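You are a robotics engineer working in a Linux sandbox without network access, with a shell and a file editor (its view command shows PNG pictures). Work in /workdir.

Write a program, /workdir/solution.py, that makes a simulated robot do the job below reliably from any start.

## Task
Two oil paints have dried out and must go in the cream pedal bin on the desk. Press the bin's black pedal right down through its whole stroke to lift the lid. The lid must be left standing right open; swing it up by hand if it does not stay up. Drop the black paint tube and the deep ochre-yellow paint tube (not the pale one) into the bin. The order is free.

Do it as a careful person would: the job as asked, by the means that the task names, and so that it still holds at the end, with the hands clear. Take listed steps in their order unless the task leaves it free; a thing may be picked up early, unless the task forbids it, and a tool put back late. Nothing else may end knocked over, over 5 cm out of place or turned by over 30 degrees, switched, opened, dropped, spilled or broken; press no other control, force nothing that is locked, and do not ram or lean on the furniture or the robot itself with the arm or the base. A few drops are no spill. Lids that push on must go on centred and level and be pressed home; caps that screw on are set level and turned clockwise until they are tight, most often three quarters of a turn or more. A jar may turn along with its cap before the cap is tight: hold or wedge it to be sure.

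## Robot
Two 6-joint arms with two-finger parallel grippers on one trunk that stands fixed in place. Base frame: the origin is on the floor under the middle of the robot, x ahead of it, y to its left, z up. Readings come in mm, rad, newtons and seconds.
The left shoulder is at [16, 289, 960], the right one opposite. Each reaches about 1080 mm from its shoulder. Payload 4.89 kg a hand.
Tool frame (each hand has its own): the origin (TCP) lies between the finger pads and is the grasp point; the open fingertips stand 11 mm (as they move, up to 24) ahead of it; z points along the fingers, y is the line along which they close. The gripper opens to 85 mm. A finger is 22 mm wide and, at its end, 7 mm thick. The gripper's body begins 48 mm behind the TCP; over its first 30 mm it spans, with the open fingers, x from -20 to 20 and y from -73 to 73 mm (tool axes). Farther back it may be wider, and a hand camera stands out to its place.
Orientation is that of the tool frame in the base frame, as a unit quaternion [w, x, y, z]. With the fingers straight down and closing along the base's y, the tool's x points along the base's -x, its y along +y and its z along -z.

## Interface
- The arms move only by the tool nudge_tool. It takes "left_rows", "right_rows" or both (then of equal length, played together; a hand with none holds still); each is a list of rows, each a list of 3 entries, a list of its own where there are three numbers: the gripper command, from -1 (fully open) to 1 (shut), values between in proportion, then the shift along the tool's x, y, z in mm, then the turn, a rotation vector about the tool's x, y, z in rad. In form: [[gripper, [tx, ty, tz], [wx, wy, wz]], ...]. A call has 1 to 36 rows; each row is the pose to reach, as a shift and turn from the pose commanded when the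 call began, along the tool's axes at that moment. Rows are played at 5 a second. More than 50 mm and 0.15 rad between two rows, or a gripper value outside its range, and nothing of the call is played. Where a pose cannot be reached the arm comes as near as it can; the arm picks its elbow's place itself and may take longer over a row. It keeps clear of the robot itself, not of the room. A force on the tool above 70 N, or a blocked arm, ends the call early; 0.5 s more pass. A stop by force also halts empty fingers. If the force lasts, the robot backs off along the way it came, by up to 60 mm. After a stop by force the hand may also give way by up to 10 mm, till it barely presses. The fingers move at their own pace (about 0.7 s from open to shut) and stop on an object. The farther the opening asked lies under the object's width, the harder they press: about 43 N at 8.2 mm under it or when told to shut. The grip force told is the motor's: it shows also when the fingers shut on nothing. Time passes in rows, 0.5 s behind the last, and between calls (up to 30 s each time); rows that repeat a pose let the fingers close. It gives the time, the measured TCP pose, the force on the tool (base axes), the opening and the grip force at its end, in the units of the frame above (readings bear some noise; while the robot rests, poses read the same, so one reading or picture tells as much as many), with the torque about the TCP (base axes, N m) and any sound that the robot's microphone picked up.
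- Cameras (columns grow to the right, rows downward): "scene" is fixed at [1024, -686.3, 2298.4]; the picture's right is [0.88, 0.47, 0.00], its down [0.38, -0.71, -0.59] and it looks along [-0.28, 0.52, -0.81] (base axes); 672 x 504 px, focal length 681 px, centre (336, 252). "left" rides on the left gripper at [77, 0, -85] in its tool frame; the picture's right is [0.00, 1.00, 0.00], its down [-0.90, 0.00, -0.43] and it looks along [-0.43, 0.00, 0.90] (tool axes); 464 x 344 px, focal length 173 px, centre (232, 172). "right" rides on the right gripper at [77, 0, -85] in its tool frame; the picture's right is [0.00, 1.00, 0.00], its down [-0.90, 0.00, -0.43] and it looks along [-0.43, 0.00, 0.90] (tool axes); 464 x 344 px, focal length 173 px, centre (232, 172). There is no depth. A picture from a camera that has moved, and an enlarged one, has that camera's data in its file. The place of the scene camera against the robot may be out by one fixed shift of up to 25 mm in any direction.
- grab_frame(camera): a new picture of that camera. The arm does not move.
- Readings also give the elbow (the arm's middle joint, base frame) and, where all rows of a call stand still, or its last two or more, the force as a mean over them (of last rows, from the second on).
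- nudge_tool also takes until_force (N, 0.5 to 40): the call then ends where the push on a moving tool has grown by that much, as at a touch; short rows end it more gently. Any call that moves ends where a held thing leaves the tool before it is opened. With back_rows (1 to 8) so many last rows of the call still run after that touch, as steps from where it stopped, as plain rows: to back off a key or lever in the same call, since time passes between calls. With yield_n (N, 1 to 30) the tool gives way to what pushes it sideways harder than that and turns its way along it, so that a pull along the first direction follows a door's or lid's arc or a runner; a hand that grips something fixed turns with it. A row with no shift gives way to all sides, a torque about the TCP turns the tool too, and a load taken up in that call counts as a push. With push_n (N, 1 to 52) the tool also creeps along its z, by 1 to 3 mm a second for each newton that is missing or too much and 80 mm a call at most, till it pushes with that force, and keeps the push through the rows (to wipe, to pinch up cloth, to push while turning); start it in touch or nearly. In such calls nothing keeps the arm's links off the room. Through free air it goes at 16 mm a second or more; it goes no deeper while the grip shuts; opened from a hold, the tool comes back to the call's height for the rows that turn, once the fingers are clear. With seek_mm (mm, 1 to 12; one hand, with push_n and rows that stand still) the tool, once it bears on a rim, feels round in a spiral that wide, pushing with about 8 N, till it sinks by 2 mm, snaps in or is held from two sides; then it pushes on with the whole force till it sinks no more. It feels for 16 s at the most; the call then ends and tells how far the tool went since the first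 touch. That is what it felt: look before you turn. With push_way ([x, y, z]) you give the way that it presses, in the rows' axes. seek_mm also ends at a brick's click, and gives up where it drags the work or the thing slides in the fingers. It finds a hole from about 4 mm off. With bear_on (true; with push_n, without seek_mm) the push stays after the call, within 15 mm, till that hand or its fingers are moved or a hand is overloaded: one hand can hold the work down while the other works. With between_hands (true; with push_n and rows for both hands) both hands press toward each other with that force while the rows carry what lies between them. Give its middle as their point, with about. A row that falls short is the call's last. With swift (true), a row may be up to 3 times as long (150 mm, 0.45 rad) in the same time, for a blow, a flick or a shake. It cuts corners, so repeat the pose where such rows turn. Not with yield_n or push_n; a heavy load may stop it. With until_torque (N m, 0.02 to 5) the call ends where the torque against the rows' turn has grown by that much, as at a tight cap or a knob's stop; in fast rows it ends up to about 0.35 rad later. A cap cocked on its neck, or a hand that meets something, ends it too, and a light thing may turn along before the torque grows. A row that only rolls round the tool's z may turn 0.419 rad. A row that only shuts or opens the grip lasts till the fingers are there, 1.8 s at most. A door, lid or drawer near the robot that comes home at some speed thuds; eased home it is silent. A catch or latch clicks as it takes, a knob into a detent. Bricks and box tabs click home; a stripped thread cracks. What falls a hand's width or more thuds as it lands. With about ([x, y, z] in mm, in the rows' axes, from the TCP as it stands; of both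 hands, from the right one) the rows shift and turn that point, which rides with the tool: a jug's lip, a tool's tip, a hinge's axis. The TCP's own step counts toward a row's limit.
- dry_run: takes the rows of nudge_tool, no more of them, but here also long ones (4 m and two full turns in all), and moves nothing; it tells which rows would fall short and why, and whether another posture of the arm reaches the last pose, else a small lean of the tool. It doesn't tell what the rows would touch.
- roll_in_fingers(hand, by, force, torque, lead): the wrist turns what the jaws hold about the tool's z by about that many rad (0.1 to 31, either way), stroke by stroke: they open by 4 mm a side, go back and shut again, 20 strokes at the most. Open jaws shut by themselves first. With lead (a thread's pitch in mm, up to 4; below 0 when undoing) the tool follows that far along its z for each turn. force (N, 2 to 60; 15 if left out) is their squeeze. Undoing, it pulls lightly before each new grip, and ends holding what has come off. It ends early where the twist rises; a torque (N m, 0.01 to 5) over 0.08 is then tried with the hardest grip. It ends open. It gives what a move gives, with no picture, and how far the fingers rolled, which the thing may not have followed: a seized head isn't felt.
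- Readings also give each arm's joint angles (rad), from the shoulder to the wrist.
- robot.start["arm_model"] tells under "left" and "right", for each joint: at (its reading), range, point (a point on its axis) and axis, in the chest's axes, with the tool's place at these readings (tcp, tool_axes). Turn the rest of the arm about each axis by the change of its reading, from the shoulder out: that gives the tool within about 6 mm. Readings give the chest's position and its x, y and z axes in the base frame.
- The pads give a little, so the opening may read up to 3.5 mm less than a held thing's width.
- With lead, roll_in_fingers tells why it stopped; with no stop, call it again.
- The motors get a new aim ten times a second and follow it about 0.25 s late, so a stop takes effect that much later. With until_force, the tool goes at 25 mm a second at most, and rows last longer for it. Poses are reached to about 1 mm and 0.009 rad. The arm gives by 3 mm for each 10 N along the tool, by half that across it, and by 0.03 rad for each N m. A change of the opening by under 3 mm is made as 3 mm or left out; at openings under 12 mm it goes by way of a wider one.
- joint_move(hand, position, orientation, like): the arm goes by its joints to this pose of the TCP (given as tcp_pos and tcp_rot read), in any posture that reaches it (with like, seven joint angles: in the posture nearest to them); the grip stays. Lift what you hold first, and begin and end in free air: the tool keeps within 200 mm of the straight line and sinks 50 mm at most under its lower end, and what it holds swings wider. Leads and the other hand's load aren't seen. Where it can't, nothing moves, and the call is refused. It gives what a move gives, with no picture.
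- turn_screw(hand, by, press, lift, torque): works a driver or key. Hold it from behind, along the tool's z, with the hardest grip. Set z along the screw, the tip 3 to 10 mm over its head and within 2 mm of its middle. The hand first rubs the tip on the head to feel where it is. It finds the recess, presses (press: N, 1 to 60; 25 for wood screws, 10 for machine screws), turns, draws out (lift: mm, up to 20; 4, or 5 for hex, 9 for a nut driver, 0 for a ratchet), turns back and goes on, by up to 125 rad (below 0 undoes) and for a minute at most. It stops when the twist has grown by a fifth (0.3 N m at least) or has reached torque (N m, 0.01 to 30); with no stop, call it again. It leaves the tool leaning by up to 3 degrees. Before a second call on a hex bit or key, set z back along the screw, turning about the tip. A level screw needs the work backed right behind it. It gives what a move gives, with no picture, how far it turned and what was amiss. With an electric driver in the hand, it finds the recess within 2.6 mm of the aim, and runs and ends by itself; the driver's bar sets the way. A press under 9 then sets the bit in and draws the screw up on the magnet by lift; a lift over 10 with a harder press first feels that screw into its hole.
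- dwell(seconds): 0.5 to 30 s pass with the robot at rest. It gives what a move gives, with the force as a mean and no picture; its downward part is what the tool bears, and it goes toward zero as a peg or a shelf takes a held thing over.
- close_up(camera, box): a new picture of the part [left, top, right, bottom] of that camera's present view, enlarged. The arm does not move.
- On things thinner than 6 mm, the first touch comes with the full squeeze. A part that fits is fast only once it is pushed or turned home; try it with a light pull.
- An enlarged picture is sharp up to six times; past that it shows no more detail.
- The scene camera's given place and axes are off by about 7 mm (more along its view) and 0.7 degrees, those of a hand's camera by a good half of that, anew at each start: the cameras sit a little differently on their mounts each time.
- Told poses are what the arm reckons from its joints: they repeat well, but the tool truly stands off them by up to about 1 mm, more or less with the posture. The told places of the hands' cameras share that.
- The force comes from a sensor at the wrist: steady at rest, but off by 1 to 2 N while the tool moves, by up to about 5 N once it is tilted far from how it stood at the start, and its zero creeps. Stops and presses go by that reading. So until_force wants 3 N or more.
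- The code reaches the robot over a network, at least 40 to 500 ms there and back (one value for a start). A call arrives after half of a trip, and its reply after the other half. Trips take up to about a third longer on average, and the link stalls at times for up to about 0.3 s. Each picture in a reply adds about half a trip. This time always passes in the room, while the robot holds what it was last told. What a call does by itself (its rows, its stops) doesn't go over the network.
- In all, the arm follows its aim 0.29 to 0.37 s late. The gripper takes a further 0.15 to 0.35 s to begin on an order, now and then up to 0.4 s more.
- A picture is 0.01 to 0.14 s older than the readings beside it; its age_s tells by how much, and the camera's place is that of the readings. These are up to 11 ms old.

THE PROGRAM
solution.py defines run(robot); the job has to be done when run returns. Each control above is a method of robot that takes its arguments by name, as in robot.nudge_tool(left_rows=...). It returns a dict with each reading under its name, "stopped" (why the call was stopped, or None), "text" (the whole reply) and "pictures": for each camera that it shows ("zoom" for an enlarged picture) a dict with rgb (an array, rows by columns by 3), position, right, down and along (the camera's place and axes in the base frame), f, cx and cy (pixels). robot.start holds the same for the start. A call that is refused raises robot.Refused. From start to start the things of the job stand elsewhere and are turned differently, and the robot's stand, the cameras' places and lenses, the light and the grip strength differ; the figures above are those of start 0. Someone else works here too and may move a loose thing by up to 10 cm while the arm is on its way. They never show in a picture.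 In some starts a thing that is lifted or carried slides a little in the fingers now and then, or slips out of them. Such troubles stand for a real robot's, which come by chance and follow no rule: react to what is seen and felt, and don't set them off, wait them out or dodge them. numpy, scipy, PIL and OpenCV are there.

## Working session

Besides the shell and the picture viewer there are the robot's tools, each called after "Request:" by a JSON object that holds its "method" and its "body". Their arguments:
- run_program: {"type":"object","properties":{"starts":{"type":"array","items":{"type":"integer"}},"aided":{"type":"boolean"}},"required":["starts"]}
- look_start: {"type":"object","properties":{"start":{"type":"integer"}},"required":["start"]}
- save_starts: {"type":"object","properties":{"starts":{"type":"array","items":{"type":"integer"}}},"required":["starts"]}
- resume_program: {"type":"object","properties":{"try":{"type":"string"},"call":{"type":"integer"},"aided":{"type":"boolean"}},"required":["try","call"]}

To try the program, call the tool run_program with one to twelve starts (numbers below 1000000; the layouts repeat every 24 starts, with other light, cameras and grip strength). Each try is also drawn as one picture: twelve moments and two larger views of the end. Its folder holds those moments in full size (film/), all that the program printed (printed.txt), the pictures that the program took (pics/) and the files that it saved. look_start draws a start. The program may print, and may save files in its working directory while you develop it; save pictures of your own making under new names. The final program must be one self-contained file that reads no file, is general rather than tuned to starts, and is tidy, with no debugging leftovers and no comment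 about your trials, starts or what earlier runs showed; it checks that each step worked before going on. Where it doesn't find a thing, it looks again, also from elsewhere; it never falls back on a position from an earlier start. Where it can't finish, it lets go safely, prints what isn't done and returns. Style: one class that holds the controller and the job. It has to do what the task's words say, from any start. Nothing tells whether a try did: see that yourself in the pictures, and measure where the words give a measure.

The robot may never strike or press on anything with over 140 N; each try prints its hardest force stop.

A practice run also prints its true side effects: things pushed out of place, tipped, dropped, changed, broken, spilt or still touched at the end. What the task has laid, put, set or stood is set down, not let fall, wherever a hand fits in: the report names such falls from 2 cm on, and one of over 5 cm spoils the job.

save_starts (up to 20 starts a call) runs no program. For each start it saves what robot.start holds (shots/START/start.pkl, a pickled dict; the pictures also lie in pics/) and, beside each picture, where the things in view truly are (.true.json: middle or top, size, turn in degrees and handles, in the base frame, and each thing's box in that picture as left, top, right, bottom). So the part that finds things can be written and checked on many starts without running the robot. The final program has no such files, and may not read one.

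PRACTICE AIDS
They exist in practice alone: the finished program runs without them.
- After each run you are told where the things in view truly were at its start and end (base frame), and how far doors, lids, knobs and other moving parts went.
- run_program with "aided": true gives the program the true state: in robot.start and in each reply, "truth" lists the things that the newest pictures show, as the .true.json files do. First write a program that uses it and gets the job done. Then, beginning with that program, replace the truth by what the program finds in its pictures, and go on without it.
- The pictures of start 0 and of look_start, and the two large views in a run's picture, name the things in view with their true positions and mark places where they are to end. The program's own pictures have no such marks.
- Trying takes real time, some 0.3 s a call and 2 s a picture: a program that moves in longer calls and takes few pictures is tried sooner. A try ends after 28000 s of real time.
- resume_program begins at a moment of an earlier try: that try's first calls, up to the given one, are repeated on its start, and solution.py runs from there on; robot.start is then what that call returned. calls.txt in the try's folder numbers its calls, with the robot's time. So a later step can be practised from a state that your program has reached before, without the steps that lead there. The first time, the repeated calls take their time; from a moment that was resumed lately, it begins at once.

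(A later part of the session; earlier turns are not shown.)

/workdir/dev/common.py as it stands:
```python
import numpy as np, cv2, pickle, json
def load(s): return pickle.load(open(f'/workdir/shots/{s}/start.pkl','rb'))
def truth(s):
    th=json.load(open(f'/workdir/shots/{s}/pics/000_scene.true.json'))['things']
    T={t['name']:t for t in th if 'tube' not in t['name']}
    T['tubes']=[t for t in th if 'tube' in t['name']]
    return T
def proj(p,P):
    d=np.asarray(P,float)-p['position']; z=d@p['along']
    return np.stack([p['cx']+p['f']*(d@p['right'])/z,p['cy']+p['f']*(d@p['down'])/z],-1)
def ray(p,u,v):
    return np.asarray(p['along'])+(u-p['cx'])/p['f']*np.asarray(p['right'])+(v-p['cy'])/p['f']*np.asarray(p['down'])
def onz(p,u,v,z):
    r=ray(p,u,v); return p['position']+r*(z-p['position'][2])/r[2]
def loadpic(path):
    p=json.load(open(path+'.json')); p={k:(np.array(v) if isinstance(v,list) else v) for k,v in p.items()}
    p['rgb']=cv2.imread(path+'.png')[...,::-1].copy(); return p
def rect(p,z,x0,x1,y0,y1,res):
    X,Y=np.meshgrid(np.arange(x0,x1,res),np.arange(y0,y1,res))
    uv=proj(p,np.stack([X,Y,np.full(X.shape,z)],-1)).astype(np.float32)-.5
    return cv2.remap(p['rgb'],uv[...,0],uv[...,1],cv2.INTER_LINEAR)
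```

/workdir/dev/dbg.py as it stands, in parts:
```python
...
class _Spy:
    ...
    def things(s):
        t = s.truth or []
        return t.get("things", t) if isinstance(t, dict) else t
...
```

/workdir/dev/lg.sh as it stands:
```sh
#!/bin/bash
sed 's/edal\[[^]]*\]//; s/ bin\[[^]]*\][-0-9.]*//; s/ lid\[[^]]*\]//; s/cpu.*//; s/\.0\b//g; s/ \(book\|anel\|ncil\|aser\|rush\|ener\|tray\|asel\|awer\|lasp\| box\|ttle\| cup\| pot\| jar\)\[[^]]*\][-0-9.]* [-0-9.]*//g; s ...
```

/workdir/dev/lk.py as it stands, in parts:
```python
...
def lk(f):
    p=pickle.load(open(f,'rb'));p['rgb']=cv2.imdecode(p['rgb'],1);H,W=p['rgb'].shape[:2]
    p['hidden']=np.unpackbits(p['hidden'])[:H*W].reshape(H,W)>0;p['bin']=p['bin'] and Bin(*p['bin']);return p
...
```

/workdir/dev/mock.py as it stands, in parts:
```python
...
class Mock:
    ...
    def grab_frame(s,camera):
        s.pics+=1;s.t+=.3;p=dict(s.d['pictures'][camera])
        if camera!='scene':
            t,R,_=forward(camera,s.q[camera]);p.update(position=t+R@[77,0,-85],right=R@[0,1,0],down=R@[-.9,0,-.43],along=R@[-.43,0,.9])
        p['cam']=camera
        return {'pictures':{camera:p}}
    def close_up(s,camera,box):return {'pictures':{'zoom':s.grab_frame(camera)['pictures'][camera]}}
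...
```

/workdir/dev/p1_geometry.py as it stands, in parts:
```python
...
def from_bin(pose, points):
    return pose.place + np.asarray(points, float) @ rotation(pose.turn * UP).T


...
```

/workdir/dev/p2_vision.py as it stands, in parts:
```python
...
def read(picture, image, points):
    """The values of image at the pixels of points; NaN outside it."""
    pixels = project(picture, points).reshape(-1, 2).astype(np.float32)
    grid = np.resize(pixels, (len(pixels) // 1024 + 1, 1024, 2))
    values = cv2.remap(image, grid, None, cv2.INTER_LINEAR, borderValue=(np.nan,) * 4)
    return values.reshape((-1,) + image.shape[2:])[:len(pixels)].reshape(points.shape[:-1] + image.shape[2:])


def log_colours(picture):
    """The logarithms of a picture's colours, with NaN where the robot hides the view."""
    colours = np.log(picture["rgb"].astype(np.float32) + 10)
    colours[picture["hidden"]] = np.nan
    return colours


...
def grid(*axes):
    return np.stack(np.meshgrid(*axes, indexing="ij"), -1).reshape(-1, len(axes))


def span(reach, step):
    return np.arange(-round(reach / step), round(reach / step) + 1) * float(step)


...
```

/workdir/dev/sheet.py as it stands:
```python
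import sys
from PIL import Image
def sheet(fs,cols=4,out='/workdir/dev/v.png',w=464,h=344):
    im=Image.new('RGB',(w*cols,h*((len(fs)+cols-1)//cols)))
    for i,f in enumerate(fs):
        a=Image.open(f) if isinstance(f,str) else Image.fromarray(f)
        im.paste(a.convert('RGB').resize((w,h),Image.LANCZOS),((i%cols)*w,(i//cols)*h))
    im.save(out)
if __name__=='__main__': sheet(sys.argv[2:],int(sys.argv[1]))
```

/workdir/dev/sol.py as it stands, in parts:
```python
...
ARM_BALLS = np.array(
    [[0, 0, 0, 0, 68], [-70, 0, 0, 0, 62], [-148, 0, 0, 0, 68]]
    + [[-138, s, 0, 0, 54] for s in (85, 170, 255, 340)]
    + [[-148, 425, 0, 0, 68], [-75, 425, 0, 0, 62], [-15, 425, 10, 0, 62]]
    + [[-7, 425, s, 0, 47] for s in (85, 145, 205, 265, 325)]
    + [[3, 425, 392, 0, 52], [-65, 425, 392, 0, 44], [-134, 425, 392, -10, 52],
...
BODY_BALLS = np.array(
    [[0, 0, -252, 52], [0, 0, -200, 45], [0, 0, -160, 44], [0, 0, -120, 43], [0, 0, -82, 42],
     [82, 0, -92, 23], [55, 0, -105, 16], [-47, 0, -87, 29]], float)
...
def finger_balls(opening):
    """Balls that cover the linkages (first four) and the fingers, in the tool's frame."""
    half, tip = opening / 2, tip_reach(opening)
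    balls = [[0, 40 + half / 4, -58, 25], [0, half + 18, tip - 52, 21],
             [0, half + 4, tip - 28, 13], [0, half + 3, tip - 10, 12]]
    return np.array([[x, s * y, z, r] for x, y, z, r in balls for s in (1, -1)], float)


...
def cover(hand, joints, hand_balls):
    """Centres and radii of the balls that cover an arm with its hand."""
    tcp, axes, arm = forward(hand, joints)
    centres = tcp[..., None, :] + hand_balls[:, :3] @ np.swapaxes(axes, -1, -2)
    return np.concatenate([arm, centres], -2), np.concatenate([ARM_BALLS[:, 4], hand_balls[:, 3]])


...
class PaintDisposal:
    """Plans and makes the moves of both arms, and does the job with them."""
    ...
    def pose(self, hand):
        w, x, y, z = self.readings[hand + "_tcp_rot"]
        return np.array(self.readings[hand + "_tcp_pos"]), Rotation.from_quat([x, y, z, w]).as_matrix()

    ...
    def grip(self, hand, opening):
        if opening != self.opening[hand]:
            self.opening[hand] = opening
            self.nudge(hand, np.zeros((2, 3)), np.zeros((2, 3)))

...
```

```bash
cd /workdir/dev; python3 - <<'EOF'
from lk import *
for run in ('010_start0','012_start1','012_start0'):
  last=None
  for f in sorted(glob.glob(f'../runs/{run}/look*')):
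    p=lk(f);t=[(t['centre'],t.get('size'),t['yaw'],{k:v for k,v in t.items() if k not in('centre','size','yaw','name','box')}) for t in p['truth'] if 'tube' in t['name']]
    if t!=last and len(t)==2:print(run,f[-7:-4],t)
    last=t if len(t)==2 else last
EOF
for s in 0 1 2 3 4 5 6 7; do ./lg.sh ../runs/012_start$s | awk '/rows2 /&&/ o[123][0-9]/{match($0,/o[0-9.]+\/[0-9.]+/);printf "%s ",substr($0,RSTART+1,RLENGTH-1)} /drop_in/{printf "| "} /^!!/{printf "! "}'; echo; done; ./lg.sh ../runs/012_start1 | grep -A16 '^!!.*missed' | cut -c1-130 | tail -11; grep -a -B6 -A3 "recover" ../runs/012_start6/log.txt | cut -c1-150
```

```text
010_start0 001 [([1004.0, 254.0, 792.0], [115.0, 38.0, 25.0], 88.0, {'tilt': 0, 'foot_top_z': [780.0, 805.0]}), ([842.0, -187.0, 792.0], [115.0, 38.0, 25.0], -162.0, {'tilt': 0, 'foot_top_z': [780.0, 805.0]})]
010_start0 036 [([1001.0, 291.0, 792.0], [115.0, 38.0, 25.0], 100.0, {'tilt': 3, 'foot_top_z': [779.0, 806.0]}), ([842.0, -187.0, 792.0], [115.0, 38.0, 25.0], -162.0, {'tilt': 0, 'foot_top_z': [780.0, 805.0]})]
010_start0 045 [([1004.0, 294.0, 792.0], [115.0, 38.0, 25.0], 107.0, {'tilt': 3, 'foot_top_z': [779.0, 806.0]}), ([842.0, -187.0, 792.0], [115.0, 38.0, 25.0], -162.0, {'tilt': 0, 'foot_top_z': [780.0, 805.0]})]
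010_start0 077 [([1004.0, 294.0, 792.0], [115.0, 38.0, 25.0], 107.0, {'tilt': 3, 'foot_top_z': [779.0, 806.0]}), ([862.0, 73.0, 811.0], [115.0, 38.0, 25.0], -172.0, {'tilt': 92, 'foot_top_z': [790.0, 832.0]})]
012_start1 001 [([906.0, 434.0, 792.0], [115.0, 38.0, 25.0], -176.0, {'tilt': 0, 'foot_top_z': [780.0, 805.0]}), ([897.0, -190.0, 792.0], [115.0, 38.0, 25.0], 83.0, {'tilt': 0, 'foot_top_z': [780.0, 805.0]})]
012_start1 038 [([906.0, 410.0, 786.0], [115.0, 38.0, 25.0], -173.0, {'tilt': 170, 'foot_top_z': [763.0, 808.0]}), ([897.0, -190.0, 792.0], [115.0, 38.0, 25.0], 83.0, {'tilt': 0, 'foot_top_z': [780.0, 805.0]})]
012_start1 053 [([862.0, 347.0, 786.0], [115.0, 38.0, 25.0], -139.0, {'tilt': 170, 'foot_top_z': [763.0, 808.0]}), ([897.0, -190.0, 792.0], [115.0, 38.0, 25.0], 83.0, {'tilt': 0, 'foot_top_z': [780.0, 805.0]})]
012_start1 066 [([777.0, 129.0, 1191.0], [115.0, 38.0, 25.0], -58.0, {'tilt': 177, 'foot_top_z': [1177.0, 1205.0]}), ([897.0, -190.0, 792.0], [115.0, 38.0, 25.0], 83.0, {'tilt': 0, 'foot_top_z': [780.0, 805.0]})]
012_start1 069 [([802.0, 64.0, 816.0], [115.0, 38.0, 25.0], 122.0, {'tilt': 0, 'foot_top_z': [804.0, 829.0]}), ([897.0, -190.0, 792.0], [115.0, 38.0, 25.0], 83.0, {'tilt': 0, 'foot_top_z': [780.0, 805.0]})]
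012_start1 085 [([802.0, 64.0, 816.0], [115.0, 38.0, 25.0], 122.0, {'tilt': 0, 'foot_top_z': [804.0, 829.0]}), ([780.0, 116.0, 1210.0], [115.0, 38.0, 25.0], 45.0, {'tilt': 33, 'foot_top_z': [1167.0, 1252.0]})]
012_start1 089 [([802.0, 64.0, 816.0], [115.0, 38.0, 25.0], 122.0, {'tilt': 0, 'foot_top_z': [804.0, 829.0]}), ([781.0, 176.0, 813.0], [115.0, 38.0, 25.0], 50.0, {'tilt': 128, 'foot_top_z': [787.0, 838.0]})]
012_start0 001 [([1004.0, 254.0, 792.0], [115.0, 38.0, 25.0], 88.0, {'tilt': 0, 'foot_top_z': [780.0, 805.0]}), ([842.0, -187.0, 792.0], [115.0, 38.0, 25.0], -162.0, {'tilt': 0, 'foot_top_z': [780.0, 805.0]})]
012_start0 040 [([814.0, 42.0, 1187.0], [115.0, 38.0, 25.0], 131.0, {'tilt': 5, 'foot_top_z': [1172.0, 1203.0]}), ([842.0, -187.0, 792.0], [115.0, 38.0, 25.0], -162.0, {'tilt': 0, 'foot_top_z': [780.0, 805.0]})]
012_start0 043 [([787.0, 24.0, 816.0], [115.0, 38.0, 25.0], 102.0, {'tilt': 0, 'foot_top_z': [804.0, 829.0]}), ([842.0, -187.0, 792.0], [115.0, 38.0, 25.0], -162.0, {'tilt': 0, 'foot_top_z': [780.0, 805.0]})]
012_start0 057 [([787.0, 24.0, 816.0], [115.0, 38.0, 25.0], 102.0, {'tilt': 0, 'foot_top_z': [804.0, 829.0]}), ([841.0, -186.0, 792.0], [115.0, 38.0, 25.0], -162.0, {'tilt': 0, 'foot_top_z': [780.0, 805.0]})]
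012_start0 069 [([787.0, 24.0, 816.0], [115.0, 38.0, 25.0], 102.0, {'tilt': 0, 'foot_top_z': [804.0, 829.0]}), ([810.0, 44.0, 1209.0], [115.0, 38.0, 25.0], -122.0, {'tilt': 33, 'foot_top_z': [1167.0, 1251.0]})]
012_start0 073 [([774.0, 3.0, 816.0], [115.0, 38.0, 25.0], 97.0, {'tilt': 0, 'foot_top_z': [804.0, 829.0]}), ([786.0, 69.0, 818.0], [115.0, 38.0, 25.0], -170.0, {'tilt': 11, 'foot_top_z': [801.0, 836.0]})]
! 29.6/1 28.8/11 | 29.2/0.1 28/5 26.4/12.8 ! 28.8/0 26.8/2.2 26.4/13.1 | 
29.1/0 26.3/0.1 22.4/0 22.1/10.6 ! 29.1/0.1 26.3/0.4 22.4/0.1 19.6/0.1 16.5/0.1 13.7/0.7 10.9/0.2 ! 29.1/0.7 26.3/0.2 22.7/0.8 22.4/12.8 | 29.7/2.3 25.5/0 23.2/0.9 22.7/16.6 | 
29.1/0 28.8/9.5 | 29.1/0.1 28/8.9 ! 29.1/0.2 28/3.7 25.9/10.6 | | ! | | ! | | ! | | ! | | ! 
30/0.9 28.4/8.1 | 29/0 28.4/9.5 | 
29.2/0.1 28.3/5.7 27.5/10.7 | 29.2/0.2 28.3/5.8 27.5/9.9 | 
29.6/1.3 27.4/4.9 25.1/14.3 | 28.9/0.3 27.4/4.4 24.7/12.7 | 
29.4/1.3 29.1/9.2 | 30.1/1.3 29.4/10.3 | 
30/1.8 29.2/10.5 | 29.6/0.3 27.9/4.9 26.4/10.2 | 
    locate_tubes black [1144, 80] -90 0.34; [1080, 520] 90 0.28; 
    locate_tubes ochre [900, -180] 90 0.57; [836, 832] -30 0.13; 
  #54 t124.4 l rows12 p[761.7, 415.2, 1094.1] F[-1.9, 0.4, -0.7] o85.1/0.1 
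  #55 look left |  -0  94 tube[862, 347, 786]-139    tube[897, -190, 792]83 
    locate_tubes black [866, 344] -135 0.61; [1222, 164] 105 0.29; 
  #56 t128.1 l rows10 p[875.9, 359.7, 919.3] F[0.6, 0.5, -0.1] o66.4/0.1 
  #57 look left |  -0  94 tube[862, 347, 786]-139    tube[897, -190, 792]83 
    locate_tubes black [860, 342] -142 0.73; [996, 224] 165 0.10; 
  #58 t130.5 l rows3 p[876.2, 354.8, 845.2] F[1.2, 0.1, 0.3] o66.4/0.1 
  #59 t133.2 l rows8 p[875.2, 355, 804.4] F[1.2, -0.5, 0] o66.4/0.1 
  #60 t135 l rows2 p[875.2, 355.1, 804.9] F[0.6, 0.4, 1.2] o29.1/0.7 
    locate_pedal [824.0, -120.0, 0.0] 108.5 fit 0.42 cpu0.1
  #8 t17.0 l rows3 p[773.5, 27.5, 870.4] F[-0.6, 2.0, -1.1] o0.0/26.8 
  #9 t20.4 l rows13 p[773.5, 27.6, 824.6] F[-0.9, 0.3, 7.0] o0.0/26.6  heard: click
  #10 t21.5 l rows1 p[773.8, 27.1, 820.7] F[-0.8, 0.5, 5.3] o0.0/26.4 
  #11 t22.5 l rows1 p[773.8, 27.1, 820.2] F[-2.0, -2.0, 8.0] o0.0/26.8 
  #12 t27.8 r rows23 p[749.1, -110.6, 1299.1] F[-2.0, -3.4, 2.3] o0.0/23.8 
recover
  #13 t30.7 l rows10 p[768.8, 39.8, 889.4] F[-0.2, 2.1, -1.4] o0.0/27.1 
survey_bin
  #14 t35.4 r rows18 p[395.0, -474.5, 1298.1] F[0.2, 0.1, -0.1] o0.0/23.5  heard: thud
```

```bash
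cd /workdir/dev; cat sol.py dbg.py > ../solution.py; cat >> ../solution.py <<'EOF'
def run(robot):
    j=PaintDisposal(_Spy(robot));h='left';j.opening[h]=66
    print(np.round(j.pose(h)[1],2).tolist())
    def st(t):
        robot.close_up(camera=h,box=[152,130,312,290]);r=j.robot.grab_frame(camera=h)
        T=[t for t in j.robot.things() if 'tube' in t['name']][0]
        print(t,j.readings[h+'_opening'],j.readings[h+'_finger_force'],j.readings[h+'_wrist_force'],T['centre'],T['yaw'],T['tilt'])
    st(66)
    for w in (36,32,29,25.9,22.8,19.7):
        j.grip(h,w);st(w)
EOF
```

```text
(no output)
```

Request:
{"method": "resume_program", "body": {"try": "runs/012_start1", "call": 32, "aided": true}}

```text
start 1: the program ran to its end; ended at 94 s after 20 calls; force stops 0; side effects: oil paint tube is still touched; picture: runs/013_start1/film.png
truly, at the start (base frame, mm): rag bin pedal middle [662.0, 24.0, 819.0], turned to -0.0 degrees (shut 0.0, open 6.0); rag bin lid middle [781.0, 113.0, 1143.0], turned to -0.0 degrees (shut 0.0, open 94.0); oil paint tube middle [906.0, 434.0, 792.0], turned -176.0 degrees; rag bin middle [782.0, 114.0, 952.0], turned -53.0 degrees; oil paint tube middle [897.0, -190.0, 792.0], turned 83.0 degrees
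truly, at the end (base frame, mm): rag bin pedal middle [662.0, 24.0, 819.0], turned to -0.0 degrees (shut 0.0, open 6.0); rag bin lid middle [900.0, 203.0, 1254.0], turned to 94.0 degrees (shut 0.0, open 94.0); oil paint tube middle [905.0, 433.0, 793.0], turned -174.0 degrees; rag bin middle [782.0, 114.0, 952.0], turned -53.0 degrees; oil paint tube middle [897.0, -190.0, 792.0], turned 83.0 degrees; sketch panel middle [1015.0, 612.0, 783.0], turned -90.0 degrees; blunt pencil middle [1135.0, 463.0, 784.0], turned 1.0 degrees; blunt pencil middle [1135.0, 479.0, 784.0], turned 0.0 degrees; blunt pencil middle [1135.0, 495.0, 784.0], turned -1.0 degrees; charcoal stick middle [1150.0, 440.0, 784.0], turned -178.0 degrees; blending stump middle [1165.0, 415.0, 785.0], turned 178.0 degrees; art book middle [1120.0, 280.0, 786.0], turned -88.0 degrees; desk first upper drawer middle [786.0, 240.0, 717.0], slid to 0.0 (shut 0.0, open 336.0); eraser middle [1145.0, 600.0, 786.0], turned -100.0 degrees; desk first lower drawer middle [786.0, 240.0, 652.0], slid to 0.0 (shut 0.0, open 336.0); electric pencil sharpener middle [1245.0, 645.0, 835.0], turned -90.0 degrees
truly, parts that move: rag bin pedal turns from 0 (shut) to 6 (open) degrees: -0 at the start, -0 to 6.5 on the way, -0 at the end; rag bin lid turns from 0 (shut) to 94 (open) degrees: -0 at the start, -0 to 94 on the way, 94 at the end; desk first upper drawer slides from 0 (shut) to 336 (open) mm: 0 at the start, 0 to 0 on the way, 0 at the end; desk first lower drawer slides from 0 (shut) to 336 (open) mm: 0 at the start, 0 to 0 on the way, 0 at the end
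[[-0.99, -0.15, 0.07], [-0.15, 0.99, 0.05], [-0.08, 0.03, -1.0]]
66 66.4 0.1 [-0.2, 0.9, 0.4] [906.0, 434.0, 792.0] -176.0 0
36 36.4 0.0 [0.0, 0.8, 0.4] [906.0, 434.0, 792.0] -176.0 0
32 32.5 0.1 [-0.1, 0.8, 0.4] [906.0, 434.0, 792.0] -176.0 0
29 29.1 0.4 [-0.2, 0.7, 0.7] [906.0, 433.0, 792.0] -176.0 0
25.9 36.1 0.0 [-0.3, 0.7, 0.3] [905.0, 433.0, 792.0] -174.0 0
22.8 23.2 0.8 [0.1, 0.5, 0.5] [905.0, 433.0, 793.0] -174.0 0
19.7 22.1 8.7 [0.2, 0.8, 0.4] [905.0, 433.0, 793.0] -174.0 0
```

```bash
cd /workdir/dev; python3 sheet.py 4 ../runs/013_start1/pics/0[3-9]*zoom.png
```

```text
(no output)
```

View /workdir/dev/v.png

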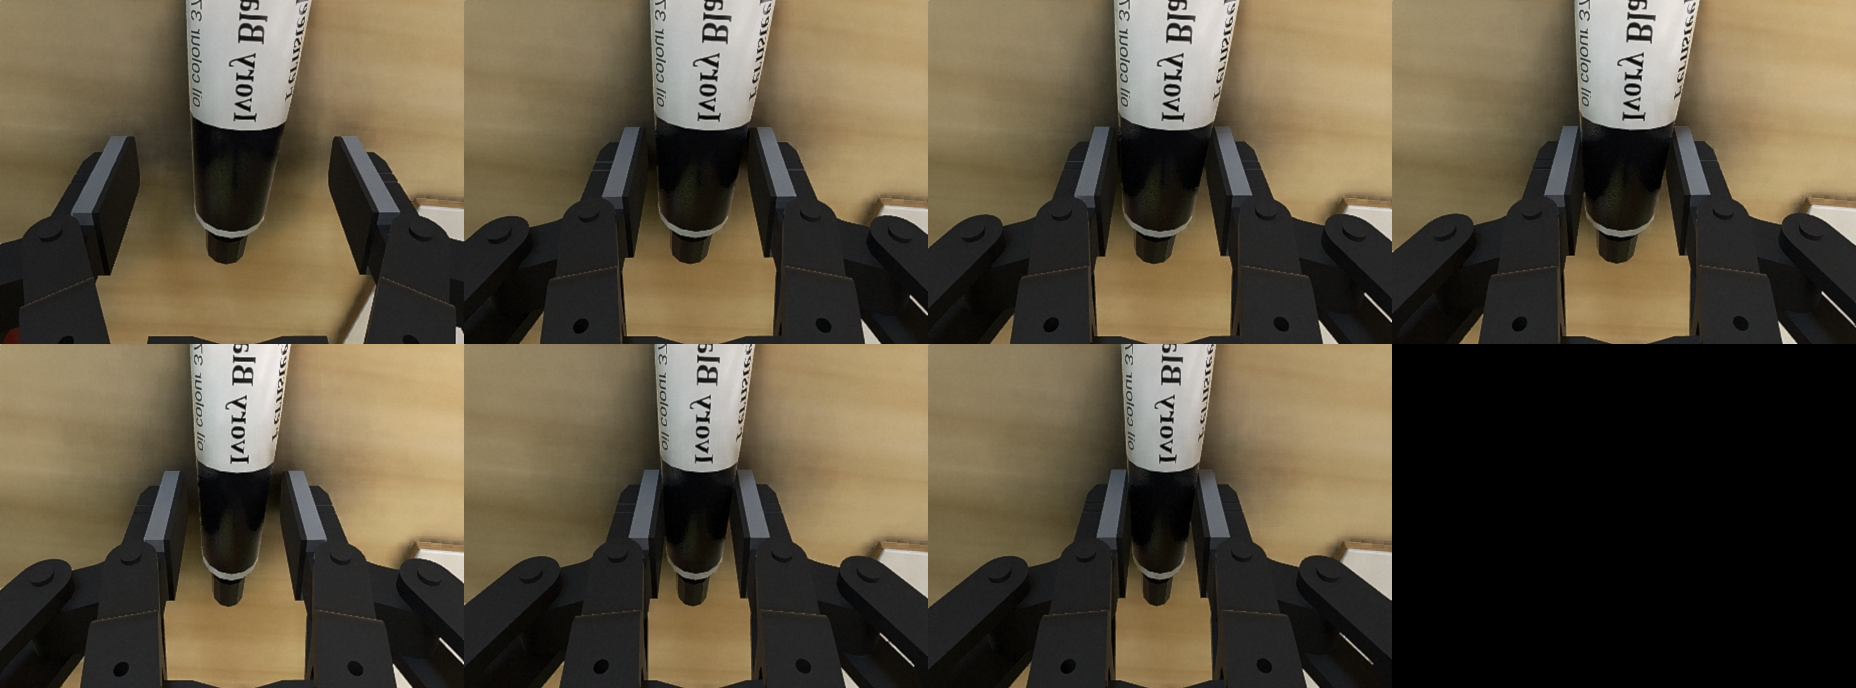

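```bash
cd /workdir/dev; ./lg.sh ../runs/012_start0 | head -17 | cut -c1-100; python3 - <<'EOF'
from lk import *
ims=[]
for s in range(8):
    for f in sorted(glob.glob(f'../runs/012_start{s}/pics/*zoom.png')):
        a=cv2.imread(f)[...,::-1].astype(float);c=a[100:244,150:314]
        print(s,np.percentile(c,[50,99]).round(),end='; ')
        ims.append(np.clip(a*3.5,0,255).astype(np.uint8))
sheet(ims,5,w=380,h=300)
EOF
```

```text
survey_bin
  #1 look scene |  -0  -0 tube[1004, 254, 792]88    tube[842, -187, 792]-162 
    locate_bin [824, 62, -24] fit 0.69 
    locate_pedal [824, 62, -24] 179.5 fit 0.48 
    locate_tubes black [1024, 264] 90 0.58; [1144, 472] 90 0.38; 
    locate_tubes ochre [852, -180] -165 0.71; [496, -324] 15 0.07; 
  #2 t5.5 r rows11 p[394.4, -474.4, 1297.2] F[0.5, -0.2, -0.3] o85.2/0 
  #3 t7.9 l rows8 p[577.7, 109.2, 1364.5] F[0.9, 0.9, -1.2] o85.2/0 
  #4 look left |  -0  -0 tube[1004, 254, 792]88    tube[842, -187, 792]-162 
    locate_bin [817, 43, 0] fit 0.41 
    locate_pedal [817, 43, 0] -179.5 fit 0.66 
  #5 look scene |  -0  -0 tube[1004, 254, 792]88    tube[842, -187, 792]-162 
    locate_bin [827, 53, -3] fit 0.69 
    mouth_share 0.00 
    mouth_share 0.00 
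    locate_tubes black [1028, -396] 165 0.44; [992, -568] 150 0.38; 
    locate_tubes ochre [848, -196] -165 0.43; [1136, 436] 135 0.11; 
0 [ 69. 208.]; 0 [ 68. 178.]; 1 [ 61. 196.]; 1 [ 69. 182.]; 2 [ 69. 236.]; 3 [ 46. 183.]; 3 [ 62. 168.]; 4 [ 80. 230.]; 4 [ 88. 254.]; 5 [ 61. 136.]; 5 [ 69. 152.]; 6 [ 85. 161.]; 6 [ 77. 216.]; 7 [ 86. 254.]; 7 [ 83. 231.]; 
```

View /workdir/dev/v.png

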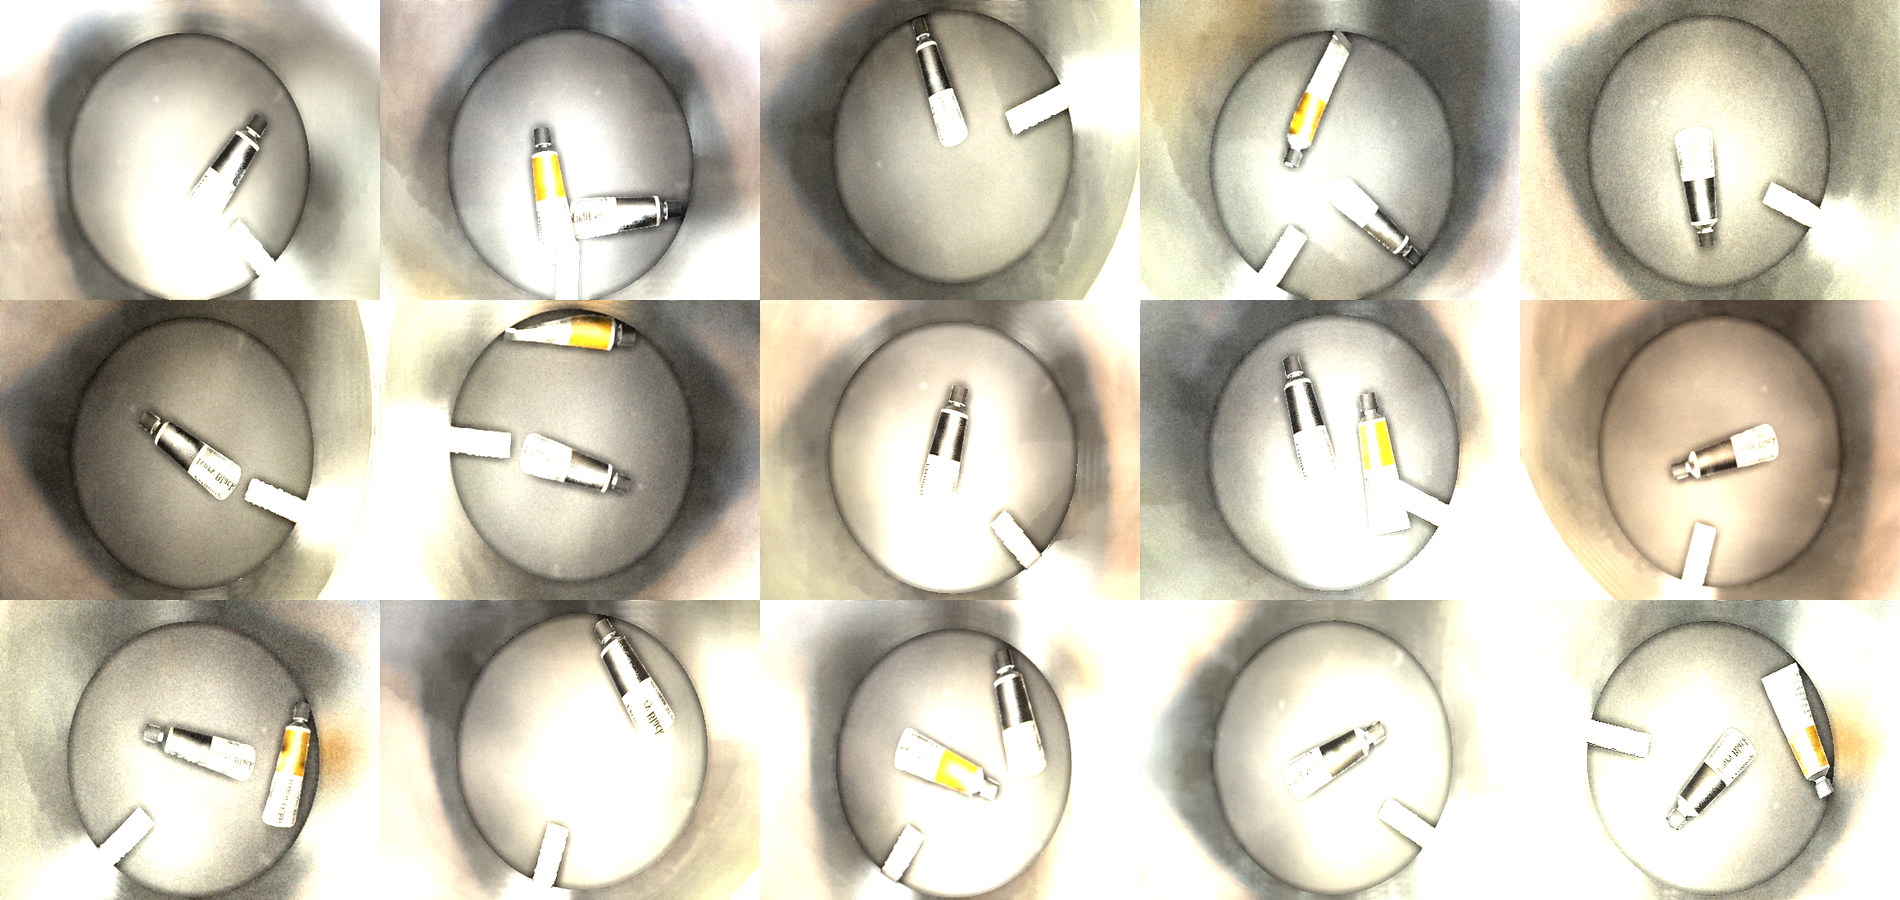

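```bash
cd /workdir/dev; cat > ../solution.py <<'EOF'
def run(robot):
    print(robot.start['text'][:1500])
    r=robot.dwell(seconds=1);print(r['right_tcp_pos'])
EOF
cat > tb.py <<'EOF'
from lk import *
from common import loadpic
ims=[]
for f in sorted(glob.glob('../runs/012_start*/pics/*zoom.png')):
    p=loadpic(f[:-4]);n=int(f[-12:-9]);q=lk(f[:-17]+f'look{n-1:03d}.pkl');p['hidden']=np.zeros(p['rgb'].shape[:2],bool)
    pts=grid(span(120,2),span(120,2),[815.]);c=read(p,log_colours(p),from_bin(q['bin'],pts))
    ok=(np.hypot(pts[:,0],pts[:,1])<104)&~((pts[:,0]>40)&(abs(pts[:,1])<24))
    r,g,b=(c-np.nanmedian(c[ok],0)).T
    och=(r-b>.55)&(r>0)&ok;wh=(g>.45)&(r-b<.3)&ok
    print(f[-25:-9],och.sum()*4,wh.sum()*4,end='; ')
    im=np.nan_to_num(np.exp(c)-10).clip(0,255);im2=im.copy();im2[och]=(255,0,0);im2[wh]=(0,255,0);im2[~ok]*=.5
    ims+=[im2.reshape(121,121,3).astype(np.uint8)]
sheet(ims,8,w=230,h=230)
EOF
python3 tb.py
```

```text
_start0/pics/058 0 3444; Traceback (most recent call last):
  File "/workdir/dev/tb.py", line 5, in <module>
    p=loadpic(f[:-4]);n=int(f[-12:-9]);q=lk(f[:-17]+f'look{n-1:03d}.pkl');p['hidden']=np.zeros(p['rgb'].shape[:2],bool)
                                         ~~^^^^^^^^^^^^^^^^^^^^^^^^^^^^^^
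  File "/workdir/dev/lk.py", line 5, in lk
    p=pickle.load(open(f,'rb'));p['rgb']=cv2.imdecode(p['rgb'],1);H,W=p['rgb'].shape[:2]
                  ~~~~^^^^^^^^
FileNotFoundError: [Errno 2] No such file or directory: '../runs/012_start0/look094.pkl'
```

Request:
{"method": "resume_program", "body": {"try": "runs/012_start6", "call": 12}}

```text
start 6: the program ran to its end; ended at 30 s after 1 calls; force stops 0; side effects: rag bin pedal is still touched; picture: runs/014_start6/film.png
truly, at the start (base frame, mm): rag bin pedal middle [780.0, 15.0, 819.0], turned to -0.0 degrees (shut 0.0, open 6.0); rag bin lid middle [828.0, -126.0, 1143.0], turned to -0.0 degrees (shut 0.0, open 94.0); oil paint tube middle [667.0, 169.0, 792.0], turned 21.0 degrees; rag bin middle [828.0, -127.0, 952.0], turned -161.0 degrees; oil paint tube middle [953.0, -437.0, 792.0], turned -2.0 degrees
truly, at the end (base frame, mm): rag bin pedal middle [780.0, 14.0, 791.0], turned to 6.5 degrees (shut 0.0, open 6.0); rag bin lid middle [857.0, -214.0, 1251.0], turned to 68.2 degrees (shut 0.0, open 94.0); oil paint tube middle [667.0, 169.0, 792.0], turned 21.0 degrees; rag bin middle [828.0, -127.0, 952.0], turned -161.0 degrees; oil paint tube middle [953.0, -437.0, 792.0], turned -2.0 degrees; desk first upper drawer middle [786.0, 40.0, 717.0], slid to 0.0 (shut 0.0, open 336.0); desk first lower drawer middle [786.0, 40.0, 652.0], slid to 0.0 (shut 0.0, open 336.0); art book middle [1120.0, 80.0, 786.0], turned -88.0 degrees; round brush middle [1133.0, -119.0, 859.0], turned 168.0 degrees; round brush middle [1132.0, -139.0, 861.0], turned 145.0 degrees; round brush middle [1143.0, -148.0, 852.0], turned -169.0 degrees; round brush middle [1150.0, -154.0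, 855.0], turned -179.0 degrees; blunt pencil middle [1135.0, 263.0, 784.0], turned 1.0 degrees; charcoal stick middle [1150.0, 240.0, 784.0], turned -178.0 degrees; blending stump middle [1165.0, 215.0, 785.0], turned 178.0 degrees; blunt pencil middle [1135.0, 279.0, 784.0], turned 0.0 degrees
truly, parts that move: rag bin pedal turns from 0 (shut) to 6 (open) degrees: -0 at the start, -0 to 6.5 on the way, 6.5 at the end; rag bin lid turns from 0 (shut) to 94 (open) degrees: -0 at the start, -0 to 68.2 on the way, 68.2 at the end; desk first upper drawer slides from 0 (shut) to 336 (open) mm: 0 at the start, 0 to 0 on the way, 0 at the end; desk first lower drawer slides from 0 (shut) to 336 (open) mm: 0 at the start, 0 to 0 on the way, 0 at the end
time_s: 27.8
left_tcp_pos: [773.8, 27.2, 820.2]
left_tcp_rot: [0.347, 0.664, 0.651, -0.127]
left_wrist_force: [-0.9, -1.6, 8.5]
left_ft_torque: [-0.42, -0.14, -0.06]
left_opening: 0.0
left_finger_force: 26.6
left_joint angles: [0.162, 0.859, 0.0, 1.538, 2.878, 0.962, -1.274]
left_elbow: [376.1, 361.0, 1238.0]
right_tcp_pos: [749.2, -110.4, 1299.0]
right_tcp_rot: [0.649, 0.461, 0.597, 0.097]
right_wrist_force: [-2.0, -3.4, 2.3]
right_ft_torque: [0.15, 0.23, 0.53]
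right_opening: 0.0
right_finger_force: 23.8
right_joint angles: [0.517, 0.543, 0.0, 1.253, 3.101, 2.58, 1.031]
right_elbow: [247.9, -306.2, 1324.0]
right hand out of reach, approached as far as the arm can: row 20 (row 20: the arm would meet the robot's body; short by 3.0 mm and 0.035 rad)
right joints allow a turn about the tool's z of: [1.92, -4.014]
chest position: [-0.2, -0.0, 960.3]
chest axes: [[1.0, 0.0001, 0.0002], [-0.0001, 1.0, 0.0001], [-0.0002, -0.0001, 1.0]]
[749.2, -110.5, 1299.0]
```

View /workdir/dev/v.png

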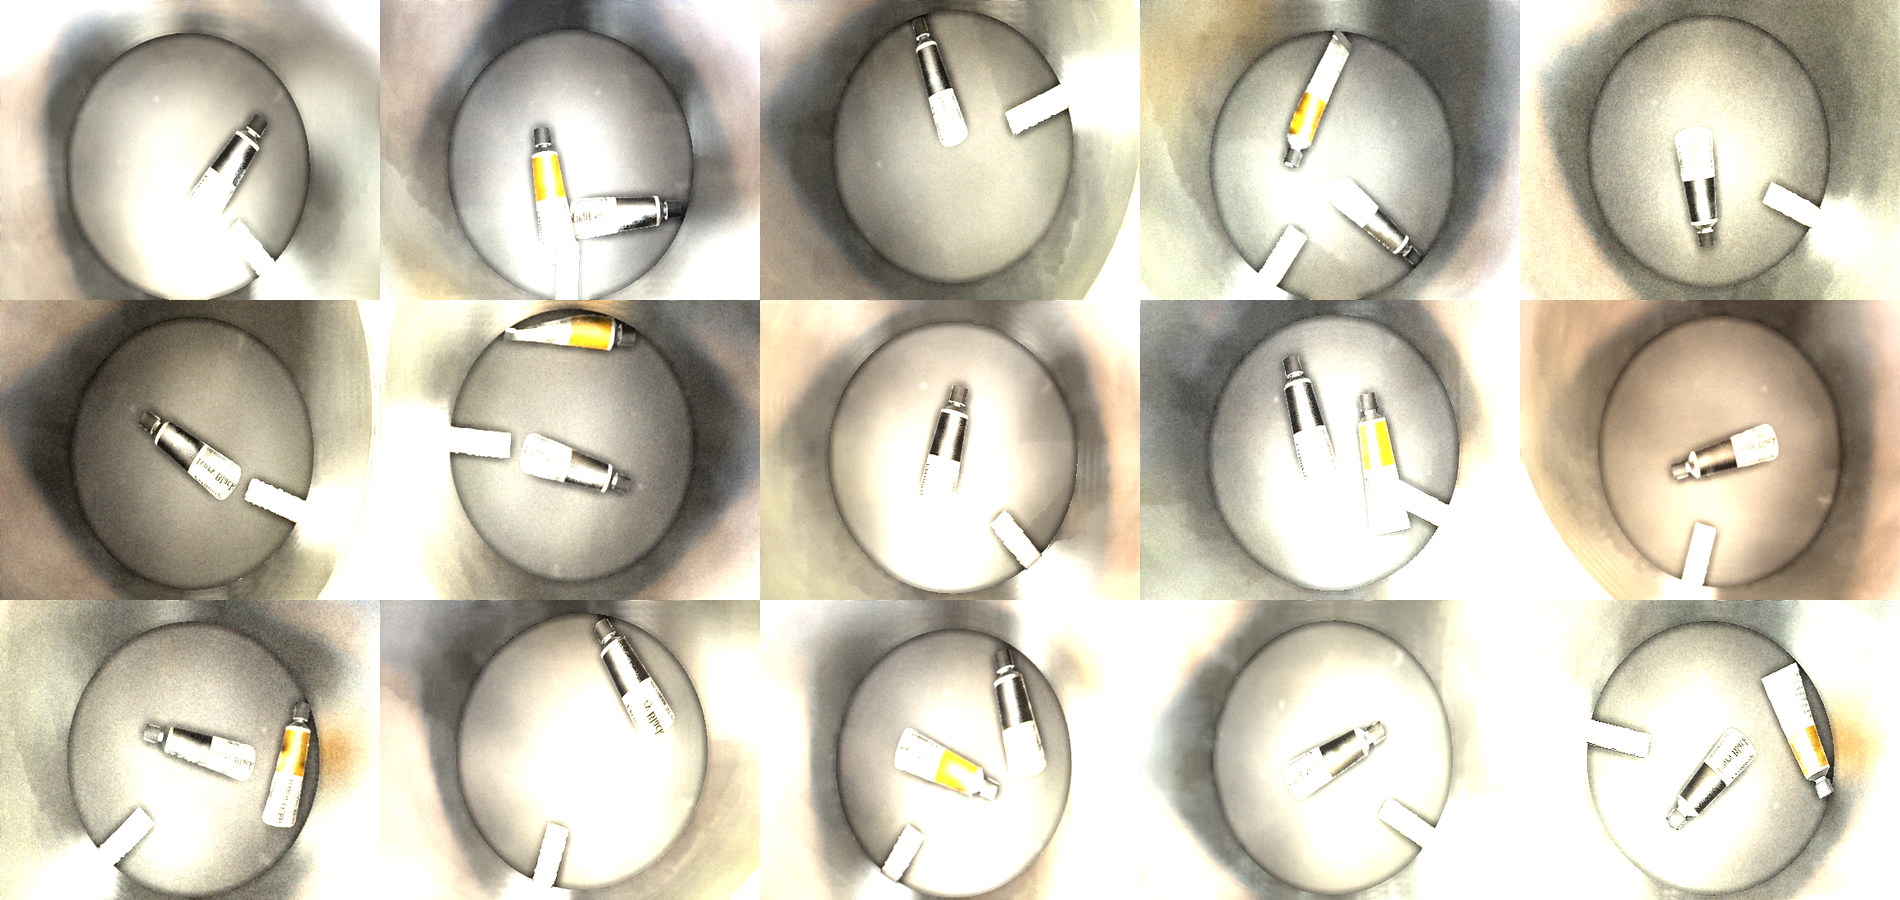

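```bash
cd /workdir/dev; python3 - <<'EOF'
from sol import *
q=np.array([0.517,0.543,1.253,3.101,2.58,1.031]);ql=np.array([0.162,0.859,1.538,2.878,0.962,-1.274])
hb=np.vstack([BODY_BALLS,finger_balls(0)])
c,r=cover('right',q,hb);D=np.linalg.norm(c[:,None]-c[None],axis=-1)-r[:,None]-r[None]
n=len(ARM_BALLS)
for i in range(n,len(c)):
    j=D[i,:16].argmin();print(i-n,j,round(D[i,j]),end='; ')
c2,r2=cover('left',ql,hb);D=np.linalg.norm(c[:,None]-c2[None],axis=-1)-r[:,None]-r2[None];print('\nother',D.min(),np.unravel_index(D.argmin(),D.shape))
EOF
sed -i "s/q=lk(f\[:-17\]+f'look{n-1:03d}.pkl')/q=lk(sorted(glob.glob(f[:-17]+'look*'))[-2])/" tb.py; python3 tb.py
```

```text
0 15 73; 1 15 47; 2 15 32; 3 15 29; 4 15 37; 5 15 83; 6 15 73; 7 15 53; 8 15 100; 9 15 31; 10 15 99; 11 15 71; 12 15 112; 13 15 106; 14 15 125; 15 15 121; 
other 160.40384078351343 (np.int64(17), np.int64(7))
_start0/pics/058 0 3444; _start0/pics/095 848 1496; _start1/pics/091 0 1016; _start1/pics/115 624 1764; _start2/pics/049 0 1468; _start3/pics/051 0 1212; _start3/pics/074 348 1320; _start4/pics/057 0 2112; _start4/pics/082 676 1960; _start5/pics/051 0 952; _start5/pics/075 512 1632; _start6/pics/066 0 712; _start6/pics/087 904 1944; _start7/pics/052 0 1184; _start7/pics/079 276 2424; 
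```

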